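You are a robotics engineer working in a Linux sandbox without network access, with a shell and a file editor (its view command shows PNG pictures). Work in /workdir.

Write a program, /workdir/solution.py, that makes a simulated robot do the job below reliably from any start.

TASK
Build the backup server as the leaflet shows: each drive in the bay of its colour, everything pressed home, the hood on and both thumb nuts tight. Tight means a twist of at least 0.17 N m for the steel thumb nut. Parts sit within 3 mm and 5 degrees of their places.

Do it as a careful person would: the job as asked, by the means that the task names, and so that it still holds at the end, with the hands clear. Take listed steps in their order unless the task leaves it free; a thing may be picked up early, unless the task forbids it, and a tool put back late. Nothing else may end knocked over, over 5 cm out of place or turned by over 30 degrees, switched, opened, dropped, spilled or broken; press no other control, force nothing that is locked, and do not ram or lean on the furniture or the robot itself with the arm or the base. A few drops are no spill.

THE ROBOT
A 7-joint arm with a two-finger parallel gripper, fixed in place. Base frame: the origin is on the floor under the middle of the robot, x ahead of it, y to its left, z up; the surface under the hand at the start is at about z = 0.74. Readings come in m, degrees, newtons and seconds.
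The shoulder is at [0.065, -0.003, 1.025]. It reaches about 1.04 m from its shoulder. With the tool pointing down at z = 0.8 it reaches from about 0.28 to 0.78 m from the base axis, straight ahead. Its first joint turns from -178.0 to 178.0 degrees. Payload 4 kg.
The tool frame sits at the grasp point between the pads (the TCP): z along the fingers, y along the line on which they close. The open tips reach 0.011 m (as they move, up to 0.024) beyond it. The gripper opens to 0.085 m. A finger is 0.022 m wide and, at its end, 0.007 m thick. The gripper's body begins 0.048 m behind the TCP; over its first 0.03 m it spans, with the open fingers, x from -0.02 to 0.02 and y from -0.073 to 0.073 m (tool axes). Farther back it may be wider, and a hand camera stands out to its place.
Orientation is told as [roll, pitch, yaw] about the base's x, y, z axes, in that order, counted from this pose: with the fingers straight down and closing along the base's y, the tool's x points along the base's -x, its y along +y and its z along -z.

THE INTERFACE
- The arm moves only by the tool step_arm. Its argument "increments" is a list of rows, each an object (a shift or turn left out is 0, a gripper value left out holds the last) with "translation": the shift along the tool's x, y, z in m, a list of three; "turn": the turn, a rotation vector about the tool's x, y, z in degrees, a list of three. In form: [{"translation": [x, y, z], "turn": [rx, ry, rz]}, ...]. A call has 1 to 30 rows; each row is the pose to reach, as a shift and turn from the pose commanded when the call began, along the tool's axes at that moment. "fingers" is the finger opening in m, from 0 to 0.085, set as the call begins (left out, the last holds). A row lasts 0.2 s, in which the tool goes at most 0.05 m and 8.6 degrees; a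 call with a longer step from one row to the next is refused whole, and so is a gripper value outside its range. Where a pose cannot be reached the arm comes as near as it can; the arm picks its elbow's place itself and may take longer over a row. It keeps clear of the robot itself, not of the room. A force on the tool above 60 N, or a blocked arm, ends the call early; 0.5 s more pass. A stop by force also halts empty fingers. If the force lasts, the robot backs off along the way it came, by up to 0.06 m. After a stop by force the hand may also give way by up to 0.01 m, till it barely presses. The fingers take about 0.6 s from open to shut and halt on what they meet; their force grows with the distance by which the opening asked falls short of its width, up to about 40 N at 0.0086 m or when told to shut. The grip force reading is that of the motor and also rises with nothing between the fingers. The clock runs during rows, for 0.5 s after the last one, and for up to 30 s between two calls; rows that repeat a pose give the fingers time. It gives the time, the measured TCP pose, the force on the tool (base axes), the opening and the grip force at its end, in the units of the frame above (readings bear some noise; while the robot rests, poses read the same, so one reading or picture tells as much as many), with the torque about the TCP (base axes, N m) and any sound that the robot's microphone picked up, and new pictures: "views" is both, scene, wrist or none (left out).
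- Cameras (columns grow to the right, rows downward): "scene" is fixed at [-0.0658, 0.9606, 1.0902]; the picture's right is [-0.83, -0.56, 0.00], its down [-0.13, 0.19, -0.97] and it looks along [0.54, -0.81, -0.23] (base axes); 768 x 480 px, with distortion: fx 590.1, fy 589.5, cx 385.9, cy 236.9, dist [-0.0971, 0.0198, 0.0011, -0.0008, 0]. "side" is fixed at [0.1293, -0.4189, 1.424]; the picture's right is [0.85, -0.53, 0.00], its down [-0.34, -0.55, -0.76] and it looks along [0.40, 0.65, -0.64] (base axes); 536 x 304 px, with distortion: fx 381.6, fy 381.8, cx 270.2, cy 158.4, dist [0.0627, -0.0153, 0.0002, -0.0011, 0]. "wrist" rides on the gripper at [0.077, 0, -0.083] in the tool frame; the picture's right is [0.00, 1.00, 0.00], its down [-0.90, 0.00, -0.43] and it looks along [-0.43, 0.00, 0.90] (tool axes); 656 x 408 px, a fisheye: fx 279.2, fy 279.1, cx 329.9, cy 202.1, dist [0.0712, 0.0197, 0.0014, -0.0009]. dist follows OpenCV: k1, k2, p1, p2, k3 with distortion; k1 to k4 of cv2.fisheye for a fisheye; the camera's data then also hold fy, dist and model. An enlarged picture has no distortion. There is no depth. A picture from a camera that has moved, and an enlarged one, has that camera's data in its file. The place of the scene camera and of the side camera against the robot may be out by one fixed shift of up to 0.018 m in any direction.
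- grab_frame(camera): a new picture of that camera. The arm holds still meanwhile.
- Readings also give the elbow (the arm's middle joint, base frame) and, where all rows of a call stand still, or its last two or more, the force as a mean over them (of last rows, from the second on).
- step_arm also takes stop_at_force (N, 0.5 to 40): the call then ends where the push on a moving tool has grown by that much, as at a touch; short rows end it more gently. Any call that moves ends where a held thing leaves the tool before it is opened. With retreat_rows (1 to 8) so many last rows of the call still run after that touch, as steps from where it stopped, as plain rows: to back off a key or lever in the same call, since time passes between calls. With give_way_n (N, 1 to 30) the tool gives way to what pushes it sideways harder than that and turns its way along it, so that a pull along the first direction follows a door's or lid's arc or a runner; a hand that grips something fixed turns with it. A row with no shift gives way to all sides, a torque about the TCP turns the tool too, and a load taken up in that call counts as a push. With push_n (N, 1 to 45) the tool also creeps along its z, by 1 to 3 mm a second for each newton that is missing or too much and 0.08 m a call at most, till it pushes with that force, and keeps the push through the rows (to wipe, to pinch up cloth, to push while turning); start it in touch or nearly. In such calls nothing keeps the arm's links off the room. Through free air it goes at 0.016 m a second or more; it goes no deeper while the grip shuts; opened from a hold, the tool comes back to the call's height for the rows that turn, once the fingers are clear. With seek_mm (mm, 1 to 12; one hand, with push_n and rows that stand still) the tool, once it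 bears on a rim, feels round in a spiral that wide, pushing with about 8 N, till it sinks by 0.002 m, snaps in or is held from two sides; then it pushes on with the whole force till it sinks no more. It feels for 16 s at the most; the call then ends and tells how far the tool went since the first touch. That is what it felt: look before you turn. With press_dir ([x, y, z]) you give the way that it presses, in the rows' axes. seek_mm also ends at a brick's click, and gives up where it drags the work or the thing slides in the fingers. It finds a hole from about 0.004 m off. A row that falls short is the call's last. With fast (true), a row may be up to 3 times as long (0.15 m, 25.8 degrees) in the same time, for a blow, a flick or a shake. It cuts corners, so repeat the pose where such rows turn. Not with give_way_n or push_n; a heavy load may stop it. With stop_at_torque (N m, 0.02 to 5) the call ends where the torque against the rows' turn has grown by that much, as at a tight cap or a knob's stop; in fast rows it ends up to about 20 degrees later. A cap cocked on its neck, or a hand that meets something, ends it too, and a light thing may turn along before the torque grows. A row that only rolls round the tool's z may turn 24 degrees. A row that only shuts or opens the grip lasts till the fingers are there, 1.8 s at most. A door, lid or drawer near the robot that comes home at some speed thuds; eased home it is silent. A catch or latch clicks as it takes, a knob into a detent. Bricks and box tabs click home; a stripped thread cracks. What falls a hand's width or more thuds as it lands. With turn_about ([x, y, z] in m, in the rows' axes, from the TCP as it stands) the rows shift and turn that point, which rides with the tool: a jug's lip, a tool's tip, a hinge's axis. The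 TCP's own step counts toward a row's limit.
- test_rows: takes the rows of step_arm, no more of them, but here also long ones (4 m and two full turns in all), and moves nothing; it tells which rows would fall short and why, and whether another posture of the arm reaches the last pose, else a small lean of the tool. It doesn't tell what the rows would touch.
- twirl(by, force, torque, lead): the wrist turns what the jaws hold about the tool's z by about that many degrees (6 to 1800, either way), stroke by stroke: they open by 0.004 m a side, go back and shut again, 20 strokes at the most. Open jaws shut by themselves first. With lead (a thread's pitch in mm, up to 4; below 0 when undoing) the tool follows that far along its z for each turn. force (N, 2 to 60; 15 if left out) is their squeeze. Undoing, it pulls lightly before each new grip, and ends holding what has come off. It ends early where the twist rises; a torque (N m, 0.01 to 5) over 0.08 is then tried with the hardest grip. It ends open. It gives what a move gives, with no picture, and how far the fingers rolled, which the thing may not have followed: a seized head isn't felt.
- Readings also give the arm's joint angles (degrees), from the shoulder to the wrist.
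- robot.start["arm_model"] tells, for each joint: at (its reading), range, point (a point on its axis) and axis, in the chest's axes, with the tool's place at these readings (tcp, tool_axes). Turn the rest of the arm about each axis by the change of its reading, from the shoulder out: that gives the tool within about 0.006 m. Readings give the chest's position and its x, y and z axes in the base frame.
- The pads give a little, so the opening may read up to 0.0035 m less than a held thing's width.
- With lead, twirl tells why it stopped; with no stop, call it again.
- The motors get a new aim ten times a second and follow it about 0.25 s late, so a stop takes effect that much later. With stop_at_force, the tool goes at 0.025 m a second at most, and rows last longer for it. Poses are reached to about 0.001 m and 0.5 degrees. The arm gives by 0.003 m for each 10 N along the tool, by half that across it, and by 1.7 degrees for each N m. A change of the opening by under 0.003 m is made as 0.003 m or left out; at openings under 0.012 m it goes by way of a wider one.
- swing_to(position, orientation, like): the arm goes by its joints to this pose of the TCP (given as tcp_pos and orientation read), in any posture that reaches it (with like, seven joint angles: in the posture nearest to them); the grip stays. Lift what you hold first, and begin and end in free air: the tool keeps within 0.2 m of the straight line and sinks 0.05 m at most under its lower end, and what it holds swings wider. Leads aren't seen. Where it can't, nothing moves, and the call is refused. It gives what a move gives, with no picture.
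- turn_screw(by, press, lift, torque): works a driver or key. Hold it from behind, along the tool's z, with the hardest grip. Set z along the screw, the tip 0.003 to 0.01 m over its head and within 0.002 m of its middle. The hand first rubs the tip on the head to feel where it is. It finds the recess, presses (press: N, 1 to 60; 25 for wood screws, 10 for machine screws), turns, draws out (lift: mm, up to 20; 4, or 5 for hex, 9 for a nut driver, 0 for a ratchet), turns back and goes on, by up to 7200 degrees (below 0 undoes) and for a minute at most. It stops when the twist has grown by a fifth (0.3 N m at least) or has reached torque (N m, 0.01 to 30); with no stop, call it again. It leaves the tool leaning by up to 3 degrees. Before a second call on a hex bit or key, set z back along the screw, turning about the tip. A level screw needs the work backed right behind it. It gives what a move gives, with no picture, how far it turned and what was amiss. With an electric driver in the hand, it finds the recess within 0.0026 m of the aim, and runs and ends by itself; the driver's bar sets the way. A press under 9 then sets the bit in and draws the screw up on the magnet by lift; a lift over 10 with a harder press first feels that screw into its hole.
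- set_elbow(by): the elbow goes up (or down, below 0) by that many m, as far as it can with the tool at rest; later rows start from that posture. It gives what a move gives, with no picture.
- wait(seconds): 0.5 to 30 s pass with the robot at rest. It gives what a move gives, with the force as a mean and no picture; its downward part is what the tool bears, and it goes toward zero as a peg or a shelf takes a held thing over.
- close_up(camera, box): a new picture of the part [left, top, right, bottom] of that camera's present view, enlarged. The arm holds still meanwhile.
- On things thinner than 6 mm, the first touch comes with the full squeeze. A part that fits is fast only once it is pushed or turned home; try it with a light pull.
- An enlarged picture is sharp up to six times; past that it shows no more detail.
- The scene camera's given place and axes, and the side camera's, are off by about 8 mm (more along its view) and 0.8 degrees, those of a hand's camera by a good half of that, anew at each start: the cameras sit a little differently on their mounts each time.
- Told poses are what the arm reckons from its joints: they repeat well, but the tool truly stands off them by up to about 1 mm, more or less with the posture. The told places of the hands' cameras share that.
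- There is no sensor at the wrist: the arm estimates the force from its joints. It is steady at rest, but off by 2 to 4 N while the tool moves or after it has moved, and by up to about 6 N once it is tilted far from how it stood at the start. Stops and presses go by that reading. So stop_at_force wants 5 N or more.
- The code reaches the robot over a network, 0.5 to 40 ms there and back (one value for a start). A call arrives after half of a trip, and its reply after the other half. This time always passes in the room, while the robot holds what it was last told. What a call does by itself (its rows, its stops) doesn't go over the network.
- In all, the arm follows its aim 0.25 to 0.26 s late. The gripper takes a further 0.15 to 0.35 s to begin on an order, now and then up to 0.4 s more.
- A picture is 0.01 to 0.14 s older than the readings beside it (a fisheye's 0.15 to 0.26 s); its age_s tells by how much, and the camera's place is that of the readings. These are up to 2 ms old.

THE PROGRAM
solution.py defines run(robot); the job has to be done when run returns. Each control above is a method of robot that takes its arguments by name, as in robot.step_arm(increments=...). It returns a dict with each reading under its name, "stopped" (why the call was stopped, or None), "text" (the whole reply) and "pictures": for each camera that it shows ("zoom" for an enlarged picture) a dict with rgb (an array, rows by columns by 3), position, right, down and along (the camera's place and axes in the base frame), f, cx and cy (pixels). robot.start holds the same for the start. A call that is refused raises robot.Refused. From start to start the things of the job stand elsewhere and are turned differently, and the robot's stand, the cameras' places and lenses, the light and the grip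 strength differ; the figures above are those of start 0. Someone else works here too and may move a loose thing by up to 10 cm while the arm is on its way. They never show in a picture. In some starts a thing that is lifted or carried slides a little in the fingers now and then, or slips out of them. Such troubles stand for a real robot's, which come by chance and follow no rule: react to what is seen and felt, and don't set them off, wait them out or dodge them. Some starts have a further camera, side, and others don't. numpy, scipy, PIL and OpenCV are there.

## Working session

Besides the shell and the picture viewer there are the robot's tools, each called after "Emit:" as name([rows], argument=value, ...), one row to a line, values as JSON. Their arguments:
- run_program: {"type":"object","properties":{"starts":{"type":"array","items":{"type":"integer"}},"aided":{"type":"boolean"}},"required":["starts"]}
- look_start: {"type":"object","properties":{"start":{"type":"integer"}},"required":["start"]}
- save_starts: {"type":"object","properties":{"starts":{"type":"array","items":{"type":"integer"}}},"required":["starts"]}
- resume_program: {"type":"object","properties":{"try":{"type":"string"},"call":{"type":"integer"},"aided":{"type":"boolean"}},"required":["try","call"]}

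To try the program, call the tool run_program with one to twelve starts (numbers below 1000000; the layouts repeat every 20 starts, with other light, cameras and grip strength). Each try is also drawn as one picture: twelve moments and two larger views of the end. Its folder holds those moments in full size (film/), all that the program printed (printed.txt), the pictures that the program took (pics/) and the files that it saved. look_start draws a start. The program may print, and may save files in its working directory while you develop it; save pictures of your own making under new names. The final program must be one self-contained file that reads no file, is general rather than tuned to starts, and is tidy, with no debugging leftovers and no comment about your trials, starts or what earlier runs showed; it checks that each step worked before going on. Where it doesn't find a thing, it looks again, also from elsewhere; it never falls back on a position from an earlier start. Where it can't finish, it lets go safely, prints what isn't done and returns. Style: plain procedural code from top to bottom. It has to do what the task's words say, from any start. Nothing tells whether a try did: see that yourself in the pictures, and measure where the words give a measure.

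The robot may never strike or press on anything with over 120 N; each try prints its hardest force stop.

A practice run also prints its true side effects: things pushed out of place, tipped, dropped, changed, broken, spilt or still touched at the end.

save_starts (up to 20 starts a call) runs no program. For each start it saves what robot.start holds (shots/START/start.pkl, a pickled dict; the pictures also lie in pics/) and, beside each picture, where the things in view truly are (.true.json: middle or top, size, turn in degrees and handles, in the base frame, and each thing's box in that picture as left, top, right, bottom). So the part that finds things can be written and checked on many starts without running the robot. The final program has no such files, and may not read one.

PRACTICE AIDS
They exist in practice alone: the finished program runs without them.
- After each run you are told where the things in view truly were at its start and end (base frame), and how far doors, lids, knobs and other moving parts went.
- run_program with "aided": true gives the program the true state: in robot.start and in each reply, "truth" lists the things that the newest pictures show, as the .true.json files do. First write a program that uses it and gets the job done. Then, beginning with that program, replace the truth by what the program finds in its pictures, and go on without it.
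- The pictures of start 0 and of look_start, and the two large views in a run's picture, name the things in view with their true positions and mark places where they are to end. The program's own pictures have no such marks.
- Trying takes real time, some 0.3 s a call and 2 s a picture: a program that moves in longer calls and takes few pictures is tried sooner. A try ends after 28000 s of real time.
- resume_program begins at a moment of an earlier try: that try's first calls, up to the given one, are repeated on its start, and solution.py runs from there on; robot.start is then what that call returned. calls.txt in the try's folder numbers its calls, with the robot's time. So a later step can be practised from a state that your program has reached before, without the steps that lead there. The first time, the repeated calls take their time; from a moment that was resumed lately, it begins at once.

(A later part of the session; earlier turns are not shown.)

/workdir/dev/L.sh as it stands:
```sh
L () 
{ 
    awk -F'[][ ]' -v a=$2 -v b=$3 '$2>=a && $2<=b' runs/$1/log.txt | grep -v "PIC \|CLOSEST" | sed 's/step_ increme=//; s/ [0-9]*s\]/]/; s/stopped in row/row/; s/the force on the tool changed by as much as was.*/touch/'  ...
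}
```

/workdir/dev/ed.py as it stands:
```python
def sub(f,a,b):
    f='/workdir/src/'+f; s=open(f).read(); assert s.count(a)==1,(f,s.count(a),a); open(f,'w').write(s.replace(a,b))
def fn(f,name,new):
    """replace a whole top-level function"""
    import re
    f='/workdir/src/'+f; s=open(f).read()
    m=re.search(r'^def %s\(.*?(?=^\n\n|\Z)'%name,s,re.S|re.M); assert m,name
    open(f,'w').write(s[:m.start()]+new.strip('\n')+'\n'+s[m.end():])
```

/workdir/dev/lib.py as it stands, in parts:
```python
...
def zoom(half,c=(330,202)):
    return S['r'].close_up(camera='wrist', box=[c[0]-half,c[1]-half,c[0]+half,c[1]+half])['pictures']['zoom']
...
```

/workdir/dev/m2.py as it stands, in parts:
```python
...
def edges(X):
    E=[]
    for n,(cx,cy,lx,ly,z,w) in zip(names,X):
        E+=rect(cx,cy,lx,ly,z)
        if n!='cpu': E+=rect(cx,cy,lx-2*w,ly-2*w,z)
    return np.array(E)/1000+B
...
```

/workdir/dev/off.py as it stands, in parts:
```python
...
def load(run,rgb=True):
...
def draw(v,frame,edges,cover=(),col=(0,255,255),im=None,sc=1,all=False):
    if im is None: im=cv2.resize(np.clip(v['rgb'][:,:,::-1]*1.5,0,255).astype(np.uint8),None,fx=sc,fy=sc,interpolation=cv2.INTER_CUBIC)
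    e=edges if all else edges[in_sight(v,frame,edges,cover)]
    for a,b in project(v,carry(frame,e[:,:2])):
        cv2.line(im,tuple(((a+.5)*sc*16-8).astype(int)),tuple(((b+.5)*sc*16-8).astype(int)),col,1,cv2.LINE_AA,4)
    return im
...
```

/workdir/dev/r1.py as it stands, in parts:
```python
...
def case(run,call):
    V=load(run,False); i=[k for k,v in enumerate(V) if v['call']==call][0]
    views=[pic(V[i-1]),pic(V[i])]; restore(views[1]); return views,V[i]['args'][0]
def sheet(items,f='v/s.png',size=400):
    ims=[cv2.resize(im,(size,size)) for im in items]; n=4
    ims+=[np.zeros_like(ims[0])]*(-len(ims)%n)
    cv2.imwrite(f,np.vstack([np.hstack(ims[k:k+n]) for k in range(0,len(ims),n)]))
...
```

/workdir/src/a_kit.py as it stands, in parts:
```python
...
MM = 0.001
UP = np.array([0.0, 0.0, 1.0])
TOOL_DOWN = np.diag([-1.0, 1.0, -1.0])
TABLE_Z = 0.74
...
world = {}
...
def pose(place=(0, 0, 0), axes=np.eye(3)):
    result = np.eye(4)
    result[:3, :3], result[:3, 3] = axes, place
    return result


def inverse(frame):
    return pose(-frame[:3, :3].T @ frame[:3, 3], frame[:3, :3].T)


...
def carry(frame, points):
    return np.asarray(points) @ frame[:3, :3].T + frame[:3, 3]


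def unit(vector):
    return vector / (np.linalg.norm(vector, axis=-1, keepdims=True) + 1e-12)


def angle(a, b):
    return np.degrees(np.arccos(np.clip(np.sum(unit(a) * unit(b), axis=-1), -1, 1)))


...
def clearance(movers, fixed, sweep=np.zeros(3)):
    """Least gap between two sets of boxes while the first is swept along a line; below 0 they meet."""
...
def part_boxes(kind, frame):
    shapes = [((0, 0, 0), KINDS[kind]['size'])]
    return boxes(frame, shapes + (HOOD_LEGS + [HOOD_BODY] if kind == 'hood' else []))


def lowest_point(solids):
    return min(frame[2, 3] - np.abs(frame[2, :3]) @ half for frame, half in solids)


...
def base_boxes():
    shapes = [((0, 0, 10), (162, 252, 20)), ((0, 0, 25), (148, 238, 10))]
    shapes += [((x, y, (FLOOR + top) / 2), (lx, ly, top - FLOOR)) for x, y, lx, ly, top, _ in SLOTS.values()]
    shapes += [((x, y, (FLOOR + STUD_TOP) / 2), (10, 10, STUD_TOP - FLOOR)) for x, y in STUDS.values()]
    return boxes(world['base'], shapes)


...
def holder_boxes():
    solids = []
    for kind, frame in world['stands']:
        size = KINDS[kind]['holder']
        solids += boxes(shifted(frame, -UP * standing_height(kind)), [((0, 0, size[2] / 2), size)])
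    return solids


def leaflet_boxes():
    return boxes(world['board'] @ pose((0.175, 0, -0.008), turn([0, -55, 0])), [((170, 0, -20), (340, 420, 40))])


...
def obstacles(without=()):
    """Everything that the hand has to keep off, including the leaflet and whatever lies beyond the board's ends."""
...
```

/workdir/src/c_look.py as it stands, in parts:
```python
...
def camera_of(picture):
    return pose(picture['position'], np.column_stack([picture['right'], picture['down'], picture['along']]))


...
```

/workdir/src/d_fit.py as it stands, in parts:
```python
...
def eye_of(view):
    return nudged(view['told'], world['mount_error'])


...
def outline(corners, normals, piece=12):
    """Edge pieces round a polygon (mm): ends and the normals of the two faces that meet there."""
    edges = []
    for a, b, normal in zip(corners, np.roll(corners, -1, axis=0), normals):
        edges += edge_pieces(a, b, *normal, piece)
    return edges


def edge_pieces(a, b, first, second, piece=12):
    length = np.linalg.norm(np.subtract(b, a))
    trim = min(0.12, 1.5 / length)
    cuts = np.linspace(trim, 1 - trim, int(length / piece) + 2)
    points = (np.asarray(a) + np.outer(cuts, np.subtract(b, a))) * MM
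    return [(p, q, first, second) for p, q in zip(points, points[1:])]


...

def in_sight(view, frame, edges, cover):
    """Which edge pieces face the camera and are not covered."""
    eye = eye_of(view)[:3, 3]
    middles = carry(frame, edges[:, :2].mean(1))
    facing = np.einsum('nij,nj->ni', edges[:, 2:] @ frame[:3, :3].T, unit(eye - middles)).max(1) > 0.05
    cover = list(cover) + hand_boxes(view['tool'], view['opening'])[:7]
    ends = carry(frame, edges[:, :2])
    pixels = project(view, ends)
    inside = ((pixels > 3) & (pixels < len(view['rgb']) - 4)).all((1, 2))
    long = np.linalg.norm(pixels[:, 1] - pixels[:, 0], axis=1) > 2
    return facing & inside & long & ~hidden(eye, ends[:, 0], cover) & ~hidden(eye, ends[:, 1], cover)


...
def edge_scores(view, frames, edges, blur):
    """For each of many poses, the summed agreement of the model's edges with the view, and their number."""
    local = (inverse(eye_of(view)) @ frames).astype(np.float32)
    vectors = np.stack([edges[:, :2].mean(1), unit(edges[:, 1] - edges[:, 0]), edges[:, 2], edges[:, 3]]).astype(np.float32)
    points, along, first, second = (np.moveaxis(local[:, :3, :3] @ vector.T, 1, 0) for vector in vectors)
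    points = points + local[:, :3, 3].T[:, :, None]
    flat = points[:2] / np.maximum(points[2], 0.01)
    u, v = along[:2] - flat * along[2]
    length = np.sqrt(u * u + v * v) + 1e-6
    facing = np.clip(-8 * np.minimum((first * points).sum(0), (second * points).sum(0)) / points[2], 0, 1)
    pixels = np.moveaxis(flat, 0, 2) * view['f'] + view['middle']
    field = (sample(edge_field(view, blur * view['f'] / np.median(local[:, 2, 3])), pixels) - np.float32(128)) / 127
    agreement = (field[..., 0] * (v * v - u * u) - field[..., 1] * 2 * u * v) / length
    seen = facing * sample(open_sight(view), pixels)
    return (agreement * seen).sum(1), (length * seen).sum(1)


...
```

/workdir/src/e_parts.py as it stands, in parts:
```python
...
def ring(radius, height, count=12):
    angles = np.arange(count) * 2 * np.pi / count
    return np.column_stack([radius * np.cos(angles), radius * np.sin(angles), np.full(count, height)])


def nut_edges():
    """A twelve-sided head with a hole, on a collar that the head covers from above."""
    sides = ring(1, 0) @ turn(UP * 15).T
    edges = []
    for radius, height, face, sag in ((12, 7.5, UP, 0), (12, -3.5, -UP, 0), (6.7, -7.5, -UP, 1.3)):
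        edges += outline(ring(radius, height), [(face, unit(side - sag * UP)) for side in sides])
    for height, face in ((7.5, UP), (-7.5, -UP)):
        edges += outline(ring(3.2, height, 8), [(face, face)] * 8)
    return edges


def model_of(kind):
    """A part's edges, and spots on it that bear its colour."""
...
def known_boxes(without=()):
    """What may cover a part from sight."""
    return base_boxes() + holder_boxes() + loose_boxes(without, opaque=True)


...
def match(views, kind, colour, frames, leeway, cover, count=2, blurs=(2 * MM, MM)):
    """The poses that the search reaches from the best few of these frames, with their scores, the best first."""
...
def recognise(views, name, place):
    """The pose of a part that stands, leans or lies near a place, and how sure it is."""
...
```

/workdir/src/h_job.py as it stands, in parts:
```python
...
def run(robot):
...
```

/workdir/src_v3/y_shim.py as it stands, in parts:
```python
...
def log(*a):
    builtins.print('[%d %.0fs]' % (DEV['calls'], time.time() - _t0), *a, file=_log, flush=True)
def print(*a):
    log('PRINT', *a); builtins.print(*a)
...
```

```bash
cd /workdir; cat > dev/raw.py <<'EOF'
exec(open('/workdir/dev/r1.py').read().split("if __name__")[0])
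def raw(run,twin,mark):
    load('runs/'+twin,False)
    st=pickle.load(open('runs/'+twin+'/views.pkl','rb'))['marks'][mark][1]
    world.update(st)
    calls=[int(l.split()[0]) for l in open('runs/'+run+'/calls.txt') if 'close_up' in l]
    fs=sorted(glob.glob('runs/'+run+'/pics/*zoom.png'),key=lambda f:int(os.path.basename(f).split('_')[0]))
    V=[]
    for c,f in zip(calls,fs):
        j=json.load(open(f[:-3]+'json')); cam=camera_of(j)
        u,_,vt=np.linalg.svd(cam[:3,:3]); cam[:3,:3]=u@vt
        t=(cam[2,3]-0.755)/-cam[2,2]
        V.append(dict(call=c,file=f,told=cam,f=j['f'],middle=np.array([j['cx'],j['cy']]),opening=0.085,aim=cam[:3,3]+t*cam[:3,2]))
    return V
def fix_tool(V):
    for v in V:
        # zoom cameras are turned towards the box; only the place is the mount's
        v['tool']=pose(v['told'][:3,3]+UP*0.5,TOOL_DOWN)
EOF
cat > /tmp/a.py <<'EOF'
exec(open('/workdir/dev/raw.py').read())
V=raw('027_start100','028_start100','far nut')
W=load('runs/028_start100',False); 
print(len(V)); v=W[-3]; print(np.round(inverse(v['tool'])@v['told'],3)); print(np.round(v['state']['mount'],3))
for v in V:
    if v['call']>355: print(v['call'],np.round(v['aim'][:2]*1000),int(v['f']),end=' | ')
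EOF
python /tmp/a.py
```

```text
145
[[ 0.001 -0.903 -0.43   0.077]
 [ 1.     0.001  0.001 -0.   ]
 [-0.001 -0.43   0.903 -0.083]
 [ 0.     0.     0.     1.   ]]
[[ 0.001 -0.903 -0.43   0.077]
 [ 1.     0.001  0.     0.   ]
 [ 0.    -0.43   0.903 -0.082]
 [ 0.     0.     0.     1.   ]]
356 [327. 163.] 1435 | 360 [392. 277.] 1302 | 366 [527. 257.] 408 | 374 [563. 288.] 729 | 376 [378. 232.] 728 | 387 [575. 378.] 729 | 389 [411. 261.] 729 | 391 [ 539. -141.] 1439 | 393 [ 403. -150.] 1435 | 397 [473. -39.] 1312 | 399 [534.  87.] 1435 | 401 [338.  33.] 1432 | 403 [487.  78.] 1431 | 405 [296.  27.] 1429 | 409 [412. -34.] 1409 | 415 [ 411. -172.] 1435 | 417 [ 338. -150.] 1440 | 421 [384. -34.] 1411 | 424 [533. -34.] 1442 | 426 [ 383. -164.] 1435 | 430 [381. -36.] 1389 | 434 [ 473. -135.] 1440 | 436 [ 404. -166.] 1429 | 440 [391. -35.] 1409 | 442 [ 388. -167.] 1435 | 444 [ 314. -151.] 1435 | 448 [388. -38.] 1389 | 452 [ 485. -142.] 1432 | 454 [ 411. -160.] 1435 | 458 [388. -41.] 1382 | 462 [438.  88.] 1431 | 464 [364.  88.] 1435 | 468 [394. -24.] 1389 | 470 [404.  99.] 1435 | 472 [330.  77.] 1435 | 474 [330.  89.] 1439 | 476 [ 278. -102.] 1439 | 481 [376. -38.] 1453 | 488 [520. -33.] 1435 | 491 [ 320. -152.] 1435 | 495 [395. -38.] 1390 | 497 [ 399. -165.] 1435 | 499 [ 393. -166.] 1439 | 503 [388. -29.] 1413 | 505 [407. 113.] 1435 | 507 [277.  34.] 1438 | 511 [410. -34.] 1406 | 518 [ 401. -166.] 1439 | 520 [ 329. -150.] 1435 | 524 [378. -34.] 1407 | 533 [ 460. -160.] 1442 | 535 [ 386. -166.] 1432 | 539 [397. -32.] 1436 | 
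```

```bash
cd /workdir; python - <<'EOF'
s=open('/workdir/dev/raw.py').read()
s=s[:s.index('def fix_tool')]
s=s.replace("t=(cam[2,3]-0.755)/-cam[2,2]","n=cv2.imread(f).shape[0]/2; ray=cam[:3,:3]@[(n-j['cx'])/j['f'],(n-j['cy'])/j['f'],1]; t=(cam[2,3]-0.755)/-ray[2]")
s=s.replace("aim=cam[:3,3]+t*cam[:3,2]","aim=cam[:3,3]+t*ray,tool=cam@inverse(world['mount'])")
s+='''
def at(V,*calls): return [pic(v) for c in calls for v in V if v['call']==c]
'''
open('/workdir/dev/raw.py','w').write(s)
EOF
cat > /tmp/a.py <<'EOF'
exec(open('/workdir/dev/raw.py').read())
V=raw('027_start100','028_start100','far nut')
for v in V:
    if 385<v['call']<440: print(v['call'],np.round(v['aim'][:2]*1000),end=' | ')
print({n:None if p['pose'] is None else np.round(p['pose'][:3,3]*1000) for n,p in world['parts'].items() if not p['home']})
ims=[]
for a,b in ((391,393),(399,401),(403,405),(415,417)):
    views=at(V,a,b); fr,s=recognise(views,'far nut',views[0]['aim']); print(a,b,'%.2f'%s,fmt(fr))
    ims+=[draw(v,fr,model_of('nut')[0],known_boxes(['far nut'])) for v in views]
sheet(ims)
EOF
python /tmp/a.py
```

```text
387 [489. 314.] | 389 [399. 359.] | 391 [459. -28.] | 393 [464. -28.] | 397 [462. -32.] | 399 [459. -37.] | 401 [467. -35.] | 403 [418. -40.] | 405 [421. -37.] | 409 [405. -33.] | 415 [406. -29.] | 417 [407. -30.] | 421 [385. -30.] | 424 [381. -34.] | 426 [383. -28.] | 430 [382. -34.] | 434 [378. -30.] | 436 [380. -28.] | {'far nut': array([462., -33., 755.])}
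391 393 0.95 [462.  -32.9 755.1] yaw 15.4 tilt [0. 0.]
399 401 0.70 [408.8 -36.  754.5] yaw 25.4 tilt [-96.7  -5.2]
403 405 0.89 [418.  -33.2 757.6] yaw 12.3 tilt [85.4 -0.9]
415 417 0.70 [388.5 -32.2 758. ] yaw 3.1 tilt [83.1 -0.4]
```

View /workdir/v/s.png

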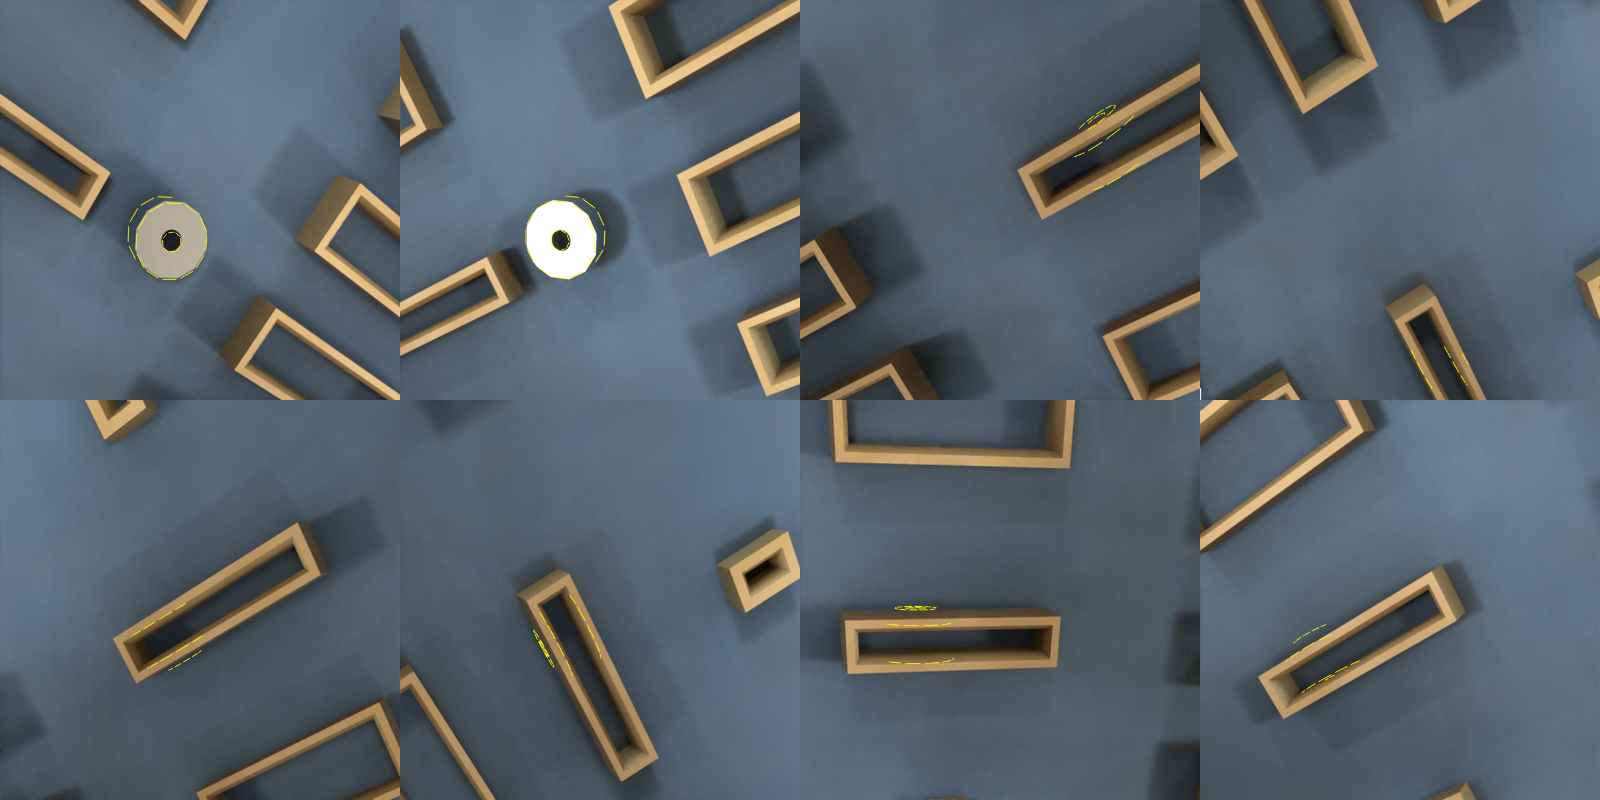

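```bash
cd /workdir; cat > /tmp/a.py <<'EOF'
exec(open('/workdir/dev/raw.py').read())
V=raw('027_start111','028_start111','far nut')
L=[v for v in V if v['call']>365]
for v in L: print(v['call'],np.round(v['aim'][:2]*1000).astype(int),int(v['f']),end=' | ')
print()
ims=[]
pairs=[(a,b) for a,b in zip(L,L[1:]) if b['call']-a['call']<=3 and a['f']>1200 and b['f']>1200 and np.linalg.norm(a['aim']-b['aim'])<0.012 and np.linalg.norm(a['aim'][:2]-(0.431,0.203))<0.03]
for a,b in pairs[:6]:
    views=[pic(a),pic(b)]; fr,s=recognise(views,'far nut',views[0]['aim']); print(a['call'],b['call'],'%.2f'%s,fmt(fr))
    ims+=[draw(v,fr,model_of('nut')[0],known_boxes(['far nut']))[170:-170,170:-170] for v in views]
sheet(ims,size=300)
EOF
python /tmp/a.py; . dev/L.sh; L 028_start111 398 452 200 | grep -v "fingers=0.085" | head -40
```

```text
368 [645 210] 728 | 370 [567 248] 728 | 372 [536 560] 408 | 374 [539 452] 408 | 376 [537 345] 407 | 378 [538 240] 407 | 380 [538 131] 407 | 382 [539  24] 407 | 384 [537 -82] 407 | 386 [ 538 -188] 407 | 388 [ 537 -298] 407 | 390 [430 211] 1438 | 392 [435 211] 1435 | 396 [424 207] 1266 | 398 [424 205] 1435 | 402 [436 210] 1435 | 407 [421 207] 1318 | 413 [424 207] 1435 | 416 [436 206] 1438 | 420 [433 211] 1539 | 426 [430 211] 1431 | 428 [441 212] 1432 | 432 [432 199] 1383 | 438 [431 203] 1435 | 440 [437 201] 1435 | 442 [539 560] 411 | 444 [535 465] 407 | 446 [540 370] 407 | 448 [536 273] 411 | 450 [538 180] 407 | 452 [535  82] 407 | 454 [539  -9] 406 | 456 [ 536 -107] 407 | 458 [ 538 -202] 407 | 460 [ 536 -299] 408 | 462 [434 203] 1438 | 464 [439 203] 1435 | 466 [735 635] 1570 | 468 [738 634] 1442 | 470 [760   3] 1436 | 472 [762   9] 1572 | 474 [790 589] 1570 | 476 [787 587] 1631 | 478 [427 199] 1433 | 480 [435 204] 1435 | 482 [536 560] 408 | 484 [539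 467] 407 | 486 [537 371] 407 | 488 [538 273] 408 | 490 [536 178] 408 | 492 [538  85] 407 | 494 [537 -13] 407 | 496 [ 538 -106] 407 | 498 [ 537 -200] 407 | 500 [ 537 -298] 408 | 502 [434 200] 1433 | 504 [438 201] 1435 | 506 [729 646] 1570 | 508 [728 643] 1631 | 510 [789 589] 1572 | 512 [788 588] 1572 | 514 [353 104] 1442 | 516 [358 105] 1435 | 518 [427 200] 1435 | 520 [436 203] 1439 | 522 [538 561] 407 | 524 [537 467] 407 | 526 [540 371] 407 | 528 [537 276] 407 | 530 [538 181] 407 | 532 [535  83] 408 | 534 [538 -12] 408 | 536 [ 537 -105] 407 | 538 [ 538 -202] 408 | 540 [ 538 -297] 407 | 542 [434 204] 1435 | 544 [439 202] 1438 | 546 [692 684] 1629 | 548 [692 683] 1629 | 550 [737 640] 1435 | 552 [734 639] 1575 | 554 [788 588] 1629 | 556 [788 588] 1631 | 558 [429 202] 1435 | 560 [435 203] 1442 | 562 [431 204] 1435 | 564 [438 201] 1438 | 
390 392 0.78 [430.2 207.5 753.8] yaw -11.4 tilt [ 14. -89.]
396 398 0.74 [430.3 208.5 750.6] yaw -10.6 tilt [ 16.4 -89. ]
426 428 0.72 [433.  198.1 753.1] yaw -2.6 tilt [ 84.6 -31.5]
438 440 0.50 [438.8 193.7 759. ] yaw 4.6 tilt [  -2.8 -113.7]
462 464 0.48 [437.2 196.  751.1] yaw -1.0 tilt [ -44.7 -109.1]
478 480 0.48 [433.9 196.7 742.8] yaw -9.5 tilt [-0.5 -0.3]
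[398] TAKE_STOCK far nu:None stands 10 (5s)
[402] RECOGNISE far nut 0.78 [430.7 208.2 751.4] y-13.1 t[ 14.6 -89. ] ERR [0.7 0.2 0.4] dyaw -23.1 tilt 90/90 
[402] PLAN far nut ('cost 2.1', '[412.  211.3 772.9] y17.2 t[-12.5 -41.6]', 'w 23 open 28', 'twist 60', 'None') 1s
[403]    2 fingers=0.0284 t1075 [473.7 142.1 967.4] [-17.5, -6.1, -117.2] F [1.6, 0.2, 1.6] w28.9 J [8, 34, -10, 77, -2, 86, 45]  
[404]    27 t1081 [409.5 230.7 969.2] [-27.5, -34.9, 25.6] F [0.4, -0.2, -3.0] w28.9 J [40, 19, -30, 121, 66, 60, 85]  
[405]    5 stop_at=12.0 t1088 [408.7 228.4 817. ] [-28.2, -34.6, 26.3] F [0.7, 1.7, -3.1] w28.9 J [47, 42, -23, 129, 90, 58, 50]  
[406] STILL_THERE far nut True ERR [0.7 0.2 0.4] dyaw -23.1 tilt 90/90 
[407]    4 stop_at=9.0 t1091 [411.7 211.1 772.8] [-27.8, -34.8, 26.1] F [1.4, 1.3, -2.8] w28.9 J [46, 50, -20, 132, 101, 58, 38]  
[408]    2 fingers=0.0 t1092 [409.4 212.7 777. ] [-27.9, -35.1, 26.2] F [-4.8, 0.5, 7.2] w0.0 J [47, 49, -20, 132, 100, 59, 38]  
[409]    2 fingers=0.006 t1094 [409.5 212.2 777.2] [-27.9, -35.1, 26.3] F [1.1, 0.1, -3.1] w5.9 J [47, 49, -20, 132, 100, 59, 38]  
[410]    4 stop_at=12.0 t1096 [409.8 227.  810.4] [-27.9, -35.1, 26.3] F [1.5, 1.8, -2.8] w5.9 J [47, 43, -22, 130, 93, 58, 47]  
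[410] PICK_UP far nut FAILED 
[410] CHECK_SEAT far nut False  
[411]    12 fingers=0.006 t1100 [427.1 206.5 974.8] [0.0, -16.2, 17.0] F [1.5, -0.9, 0.1] w5.9 J [-12, 17, -55, 111, 28, 47, 140]  
[413]    30 t1106 [ 449.7  150.3 1150.1] [0.1, 0.0, -169.8] F [1.1, -0.2, 1.0] w5.9 J [7, 16, -20, 70, 6, 95, -16]  
[414]    swing  t1108 [ 449.9  150.2 1149.8] [0.1, 0.0, -169.8] F [1.3, -1.0, 0.6] w5.9 J [20, 14, -1, 71, 0, 95, -11]  
[416] RECOGNISE far nut 0.46 [439.  206.  757.4] y24.6 t[ 0.7 67.7] ERR [ 3.  -1.   6.4] dyaw -59.7 tilt 112/91 (4s)
[436] TAKE_STOCK far nu:None stands 10 (6s)
[440] RECOGNISE far nut 0.75 [436.6 207.6 752.3] y-13.7 t[ 53.7 -73.8] ERR [0.6 0.6 1.3] dyaw -47.7 tilt 91/91 
[440] PLAN far nut ('cost 0.4', '[437.6 205.1 783.6] y126.1 t[4.6 1.8]', 'w 15 open 29', 'twist 60', '[525.8 170.2 760.7] y-54.4 t[ 52.4 -73.2]') 3s
[441]    2 fingers=0.029 t1162 [477.  129.2 963.8] [-18.7, -2.4, -117.9] F [0.9, 0.2, 2.1] w28.9 J [4, 34, -10, 80, -5, 83, 50]  
[442]    19 t1166 [437.2 204.6 959.1] [-1.3, -4.9, 125.7] F [2.2, 0.6, 0.1] w28.9 J [36, 21, 15, 98, -12, 62, -70]  
[443]    5 stop_at=12.0 t1173 [436.4 204.5 816.5] [-1.3, -4.4, 126.3] F [2.1, -0.3, 0.4] w28.9 J [33, 34, 11, 109, -17, 39, -64]  
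[444] STILL_THERE far nut True ERR [0.6 0.6 1.3] dyaw -47.7 tilt 91/91 
[445]    3 stop_at=9.0 t1175 [438.3 205.1 782.9] [-1.2, -4.9, 126.3] F [1.5, 1.4, 1.5] w28.9 J [31, 38, 9, 110, -19, 34, -61]  
[446]    2 fingers=0.0 t1176 [438. 205. 783.] [-1.2, -4.9, 126.3] F [0.4, 1.1, 2.1] w11.7 J [31, 38, 9, 110, -19, 34, -61]  
[447]    4 stop_at=20.0 t1178 [438.7 205.3 813.6] [-1.3, -4.9, 126.3] F [0.1, 0.7, -1.1] w11.7 J [32, 34, 11, 109, -18, 39, -63]  
[447] PICK_UP far nut ok 
[448]    8 t1180 [521.  177.  956.9] [0.0, 14.9, 125.7] F [1.2, 0.4, -2.6] w11.7 J [44, 29, 21, 89, 5, 62, -82]  
[449]    5 stop_at=12.0 t1186 [520.9 175.3 821.5] [0.0, 14.8, 125.2] F [2.3, 0.7, -1.5] w11.7 J [43, 40, 20, 98, 3, 41, -84]  
[450]    9 stop_at=6.0 t1188 [521.9 176.3 790.9] [-0.1, 15.4, 125.7] F [-0.1, -0.1, 2.4] w11.7 J [43, 43, 20, 100, 3, 37, -85]  
[450] SET_DOWN far nut True 
[451]    2 fingers=0.0177 t1190 [521.2 176.6 789.1] [0.0, 15.4, 125.7] F [1.2, -0.1, -0.3] w17.5 J [43, 44, 20, 100, 3, 37, -85]  
[452]    4 stop_at=12.0 t1192 [521.1 176.6 829.7] [-0.1, 15.4, 125.7] F [0.1, 1.5, -1.5] w17.5 J [44, 39, 21, 98, 4, 42, -84]  
[452] CHECK_SEAT far nut False  
```

View /workdir/v/s.png

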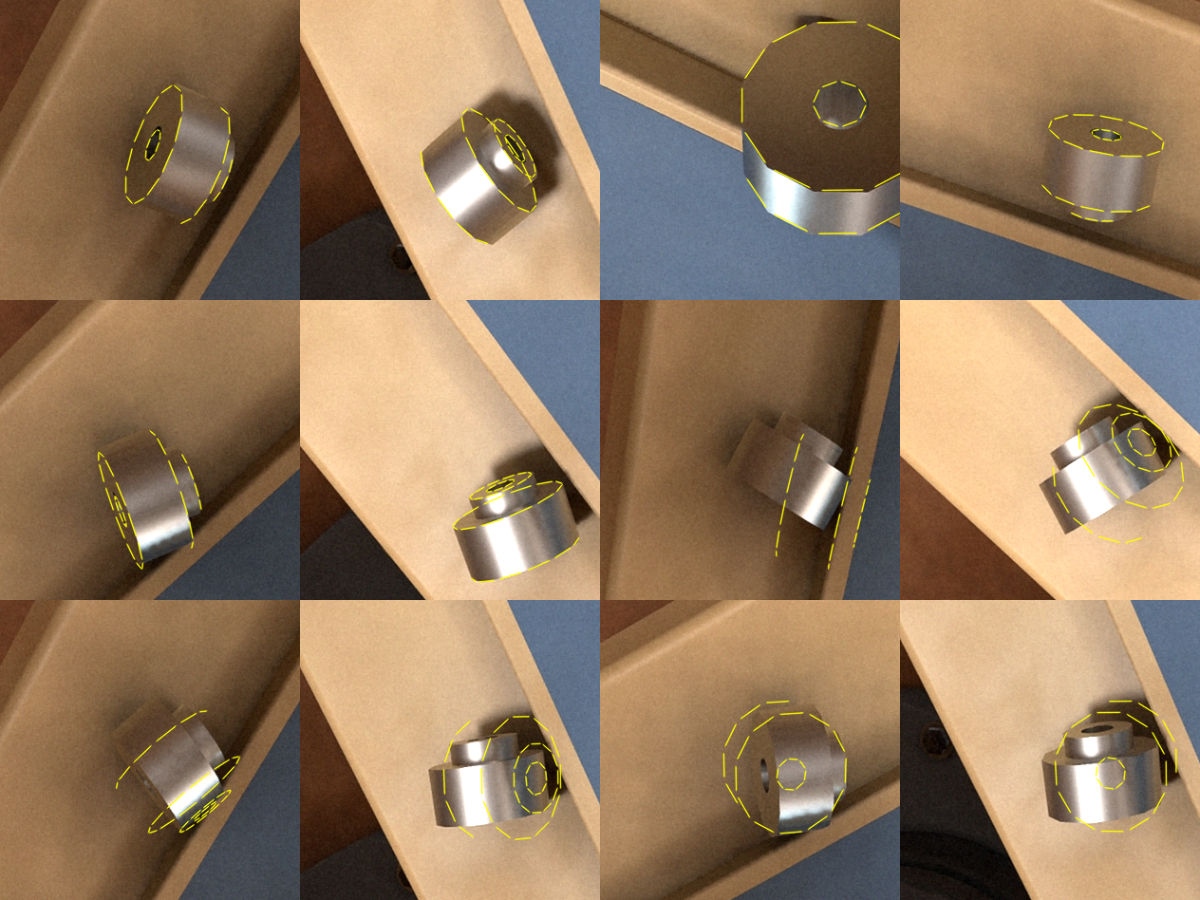

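```bash
cd /workdir; cat > dev/n1.py <<'EOF'
exec(open('/workdir/dev/raw.py').read())
import re
out=[]
def rep(tag,s,fr,true):
    e=-1 if true is None else np.linalg.norm(fr[:3,3]-true)*1000
    out.append('%s:%.2f/%s'%(tag,s,'F' if e<0 else '%.0f'%e))
def logged(run,want):
    for l in open('runs/%s/log.txt'%run):
        m=re.match(r'\[(\d+) .*RECOGNISE (\w+ nut) ',l)
        if m and want(int(m.group(1)),l):
            views,place=case('runs/'+run,int(m.group(1))); fr,s=recognise(views,m.group(2),place)
            ts=[np.array(t['centre']) for t in views[1]['truth'] if 'nut' in t['name'] and np.linalg.norm(np.array(t['centre'])-place)<0.05]
            rep(run[-3:]+'@'+m.group(1),s,fr,min(ts,key=lambda t:np.linalg.norm(t-place)) if ts else None)
part=sys.argv[1]
if part=='a':
    V=raw('027_start111','028_start111','far nut')
    for a,b in ((390,392),(396,398),(426,428),(438,440),(462,464),(478,480),(502,504),(518,520),(542,544),(558,560),(562,564)):
        views=at(V,a,b); fr,s=recognise(views,'far nut',views[0]['aim']); rep(str(a),s,fr,np.array([.43,.208,.751] if a<400 else [.432,.198,.751]))
    logged('028_start111',lambda c,l:True); logged('024_start71',lambda c,l:True)
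    print('SIDE',*out); out=[]
    for r in ('025_start81','025_start86','025_start83','025_start87'): logged(r,lambda c,l:True)
    print('UP',*out)
else:
    V=raw('027_start100','028_start100','far nut')
    for a,b in ((399,401),(403,405),(415,417),(424,426),(434,436)):
        views=at(V,a,b); fr,s=recognise(views,'far nut',views[0]['aim']); rep(str(a),s,fr,None)
    logged('028_start105',lambda c,l:415<c<495); logged('025_start97',lambda c,l:400<c<500)
    print('FALSE',*out)
EOF
export OMP_NUM_THREADS=1 OPENBLAS_NUM_THREADS=1
(python dev/n1.py a > /tmp/na.txt 2>&1 &  python dev/n1.py b > /tmp/nb.txt 2>&1; wait); cat /tmp/na.txt /tmp/nb.txt
cat > /tmp/e5.py <<'EOF'
exec(open('/workdir/dev/ed.py').read())
sub('d_fit.py','''def in_sight(view, frame, edges, cover):
    """Which edge pieces face the camera and are not covered."""
    eye = eye_of(view)[:3, 3]
    middles = carry(frame, edges[:, :2].mean(1))
    facing = np.einsum('nij,nj->ni', edges[:, 2:] @ frame[:3, :3].T, unit(eye - middles)).max(1) > 0.05
''','''def shallow(edges):
    """Which edges are so blunt that they show only where they form the outline."""
    return np.abs(angle(edges[:, 2], edges[:, 3]) - 20) < 15


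def in_sight(view, frame, edges, cover):
    """Which edge pieces face the camera and are not covered."""
    eye = eye_of(view)[:3, 3]
    middles = carry(frame, edges[:, :2].mean(1))
    sides = np.einsum('nij,nj->ni', edges[:, 2:] @ frame[:3, :3].T, unit(eye - middles))
    facing = np.where(shallow(edges), sides.prod(1) < 0, sides.max(1) > 0.05)
''')
sub('d_fit.py','''    facing = np.clip(-8 * np.minimum((first * points).sum(0), (second * points).sum(0)) / points[2], 0, 1)
''','''    first, second = (first * points).sum(0), (second * points).sum(0)
    facing = np.where(shallow(edges), first * second < 0, np.clip(-8 * np.minimum(first, second) / points[2], 0, 1))
''')
sub('e_parts.py','''        edges += outline(ring(3.2, height, 8), [(face, face)] * 8)
''','''        edges += outline(ring(3.2, height, 8), [(face, face)] * 8)
    for corner, first, second in zip(ring(12, 0), np.roll(sides, 1, axis=0), sides):
        edges += edge_pieces(corner - 3.5 * UP, corner + 7.5 * UP, first, second, 5)
''')
EOF
python /tmp/e5.py; (python dev/n1.py a > /tmp/na.txt 2>&1 &  python dev/n1.py b > /tmp/nb.txt 2>&1; wait); cat /tmp/na.txt /tmp/nb.txt
```

```text
SIDE 390:0.78/3 396:0.74/1 426:0.72/2 438:0.50/11 462:0.48/6 478:0.48/9 502:0.49/11 518:0.51/5 542:0.49/10 558:0.48/6 562:0.49/11 111@345:0.92/2 111@402:0.78/1 111@416:0.46/7 111@440:0.75/2 111@456:0.72/2 t71@351:0.93/1 t71@405:0.83/1
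UP t81@397:0.95/1 t81@433:0.93/1 t86@358:0.98/1 t86@366:0.37/F t86@388:0.94/1 t86@424:0.93/1 t83@343:0.99/1 t83@379:0.89/1 t87@380:0.94/1 t87@404:0.89/1 t87@422:0.97/1
FALSE 399:0.70/F 403:0.89/F 415:0.70/F 424:0.96/F 434:0.76/F 105@424:0.36/F 105@446:0.68/F 105@450:0.57/F 105@454:0.52/F 105@458:0.40/F 105@466:0.78/F 105@479:0.71/F 105@483:0.89/F 105@491:0.78/F t97@402:0.39/F t97@424:0.50/F t97@428:0.45/F t97@432:0.38/F t97@436:0.56/F t97@440:0.49/F t97@448:0.36/F t97@472:0.52/F t97@476:0.50/F t97@480:0.58/F t97@484:0.56/F t97@488:0.64/F t97@492:0.39/F t97@498:0.35/F
SIDE 390:0.70/3 396:0.77/1 426:0.73/2 438:0.42/6 462:0.79/1 478:0.74/2 502:0.81/2 518:0.76/1 542:0.83/1 558:0.77/2 562:0.83/1 111@345:0.91/2 111@402:0.75/1 111@416:0.77/1 111@440:0.80/1 111@456:0.71/2 t71@351:0.92/1 t71@405:0.80/1
UP t81@397:0.92/1 t81@433:0.95/1 t86@358:0.95/1 t86@366:0.35/F t86@388:0.94/1 t86@424:0.91/1 t83@343:0.96/1 t83@379:0.86/1 t87@380:0.91/1 t87@404:0.89/1 t87@422:0.93/1
FALSE 399:0.55/F 403:0.85/F 415:0.77/F 424:0.98/F 434:0.76/F 105@424:0.32/F 105@446:0.61/F 105@450:0.64/F 105@454:0.57/F 105@458:0.49/F 105@466:0.71/F 105@479:0.82/F 105@483:0.79/F 105@491:0.81/F t97@402:0.27/F t97@424:0.50/F t97@428:0.36/F t97@432:0.44/F t97@436:0.82/F t97@440:0.56/F t97@448:0.28/F t97@472:0.47/F t97@476:0.37/F t97@480:0.49/F t97@484:0.52/F t97@488:0.51/F t97@492:0.32/F t97@498:0.25/F
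```

```bash
cd /workdir; cat > /tmp/e6.py <<'EOF'
exec(open('/workdir/dev/ed.py').read())
fn('e_parts.py','can_rest','''
def can_rest(name, frame):
    """Whether a part can stay at that pose: in touch with something, and not sunk into anything."""
    kind = world['parts'][name]['kind']
    solids = part_boxes(kind, frame)
    hard = base_boxes()[:2] + leaflet_boxes() + holder_boxes() * (kind == 'nut')
    return (clearance(solids, obstacles([name])) < 5 * MM and lowest_point(solids) > TABLE_Z - 7 * MM
            and clearance(solids[:1], hard) > -6 * MM and (kind != 'hood' or frame[2, 2] > 0.85))
''')
EOF
python /tmp/e6.py; sed -i "s/'F' if e<0/'F%s'%(np.round(fr[:3,3]*1000).astype(int) if s>0.55 else '') if e<0/" dev/n1.py; export OMP_NUM_THREADS=1 OPENBLAS_NUM_THREADS=1
cat > /tmp/a.py <<'EOF'
exec(open('/workdir/dev/raw.py').read())
V=raw('027_start105','028_start105','yellow drive')
for v in V:
    if 205<v['call']<330: print(v['call'],np.round(v['aim'][:2]*1000).astype(int),int(v['f']),end=' | ')
EOF
(python /tmp/a.py > /tmp/na.txt 2>&1 &  python dev/n1.py b > /tmp/nb.txt 2>&1; wait); cat /tmp/na.txt; echo; cat /tmp/nb.txt
```

```text
209 [619 293] 729 | 211 [575 288] 729 | 213 [618 150] 1005 | 215 [589 148] 818 | 219 [577 151] 801 | 225 [538 329] 581 | 234 [620 326] 729 | 236 [574 327] 729 | 238 [618  10] 1002 | 240 [588  12] 819 | 244 [577   8] 801 | 252 [613 370] 538 | 254 [562 355] 539 | 256 [615 123] 1004 | 258 [587 129] 818 | 262 [598  65] 763 | 268 [587 314] 550 | 276 [614 376] 729 | 278 [572 366] 729 | 280 [628 354] 818 | 282 [566 379] 817 | 286 [590 326] 755 | 288 [614 372] 729 | 290 [567 375] 729 | 296 [620 357] 729 | 298 [573 362] 729 | 304 [620 365] 729 | 306 [567 381] 729 | 312 [614 350] 729 | 314 [572 368] 729 | 320 [618 361] 729 | 322 [563 354] 773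 | 324 [626 355] 818 | 326 [573 365] 819 | 
FALSE 399:0.21/F 403:0.04/F 415:0.04/F 424:0.04/F 434:0.04/F 105@424:0.32/F 105@446:0.61/F[712  98 757] 105@450:0.64/F[716 112 754] 105@454:0.57/F[714  89 760] 105@458:0.49/F 105@466:0.04/F 105@479:0.22/F 105@483:0.04/F 105@491:0.04/F t97@402:0.27/F t97@424:0.50/F t97@428:0.36/F t97@432:0.44/F t97@436:0.32/F t97@440:0.04/F t97@448:0.28/F t97@472:0.47/F t97@476:0.37/F t97@480:0.49/F t97@484:0.52/F t97@488:0.51/F t97@492:0.32/F t97@498:0.25/F
```

```bash
cd /workdir; cat > /tmp/a.py <<'EOF'
exec(open('/workdir/dev/raw.py').read())
V=raw('027_start105','028_start105','yellow drive')
print([(v['call'],int(v['f'])) for v in V if v['call']>=320])
cs=[244,252,256,258,262,268,276,278,280,286,288,296,304,312,320,324]
ims=[]
for v in at(V,*cs):
    im=np.clip(v['rgb'][:,:,::-1]*1.3,0,255).astype(np.uint8); cv2.putText(im,str(v['call']),(10,50),0,1.6,(255,255,255),3); ims.append(im)
sheet(ims,size=380)
EOF
python /tmp/a.py; sed -n '244,326p' runs/027_start105/calls.txt | awk '{printf "%s:%s%s ", $1,$2,($4=="close_up"?"P":"")}'
```

```text
[(320, 729), (322, 773), (324, 818), (326, 819), (330, 772), (332, 729), (334, 729), (336, 818), (338, 818), (342, 771), (344, 729), (346, 729), (350, 772), (352, 729), (354, 729), (358, 772), (360, 729), (362, 728), (366, 764), (368, 728), (370, 729), (374, 772), (376, 729), (380, 773), (382, 818), (384, 818), (386, 818), (388, 818), (392, 772)]
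244:561.3P 245:564.0 246:565.3 247:567.2 248:569.5 249:571.2 250:573.6 251:579.1 252:579.2P 253:583.3 254:583.4P 255:586.7 256:586.7P 257:589.5 258:589.5P 259:594.7 260:598.3 261:602.0 262:602.0P 263:604.6 264:606.6 265:608.5 266:611.8 267:617.8 268:617.8P 269:619.0 270:620.6 271:623.1 272:624.9 273:627.1 274:629.4 275:631.7 276:631.8P 277:635.5 278:635.6P 279:639.1 280:639.1P 281:641.7 282:641.7P 283:644.2 284:647.3 285:649.6 286:649.6P 287:652.2 288:652.3P 289:655.4 290:655.5P 291:658.0 292:661.2 293:663.1 294:664.5 295:669.0 296:669.0P 297:673.6 298:673.6P 299:676.4 300:678.5 301:680.7 302:682.0 303:686.6 304:686.6P 305:689.2 306:689.2P 307:691.7 308:695.1 309:696.9 310:698.2 311:703.4 312:703.4P 313:708.8 314:708.8P 315:711.5 316:713.6 317:715.7 318:717.0 319:721.4 320:721.4P 321:724.8 322:724.8P 323:728.1 324:728.1P 325:730.7 326:730.7P 
```

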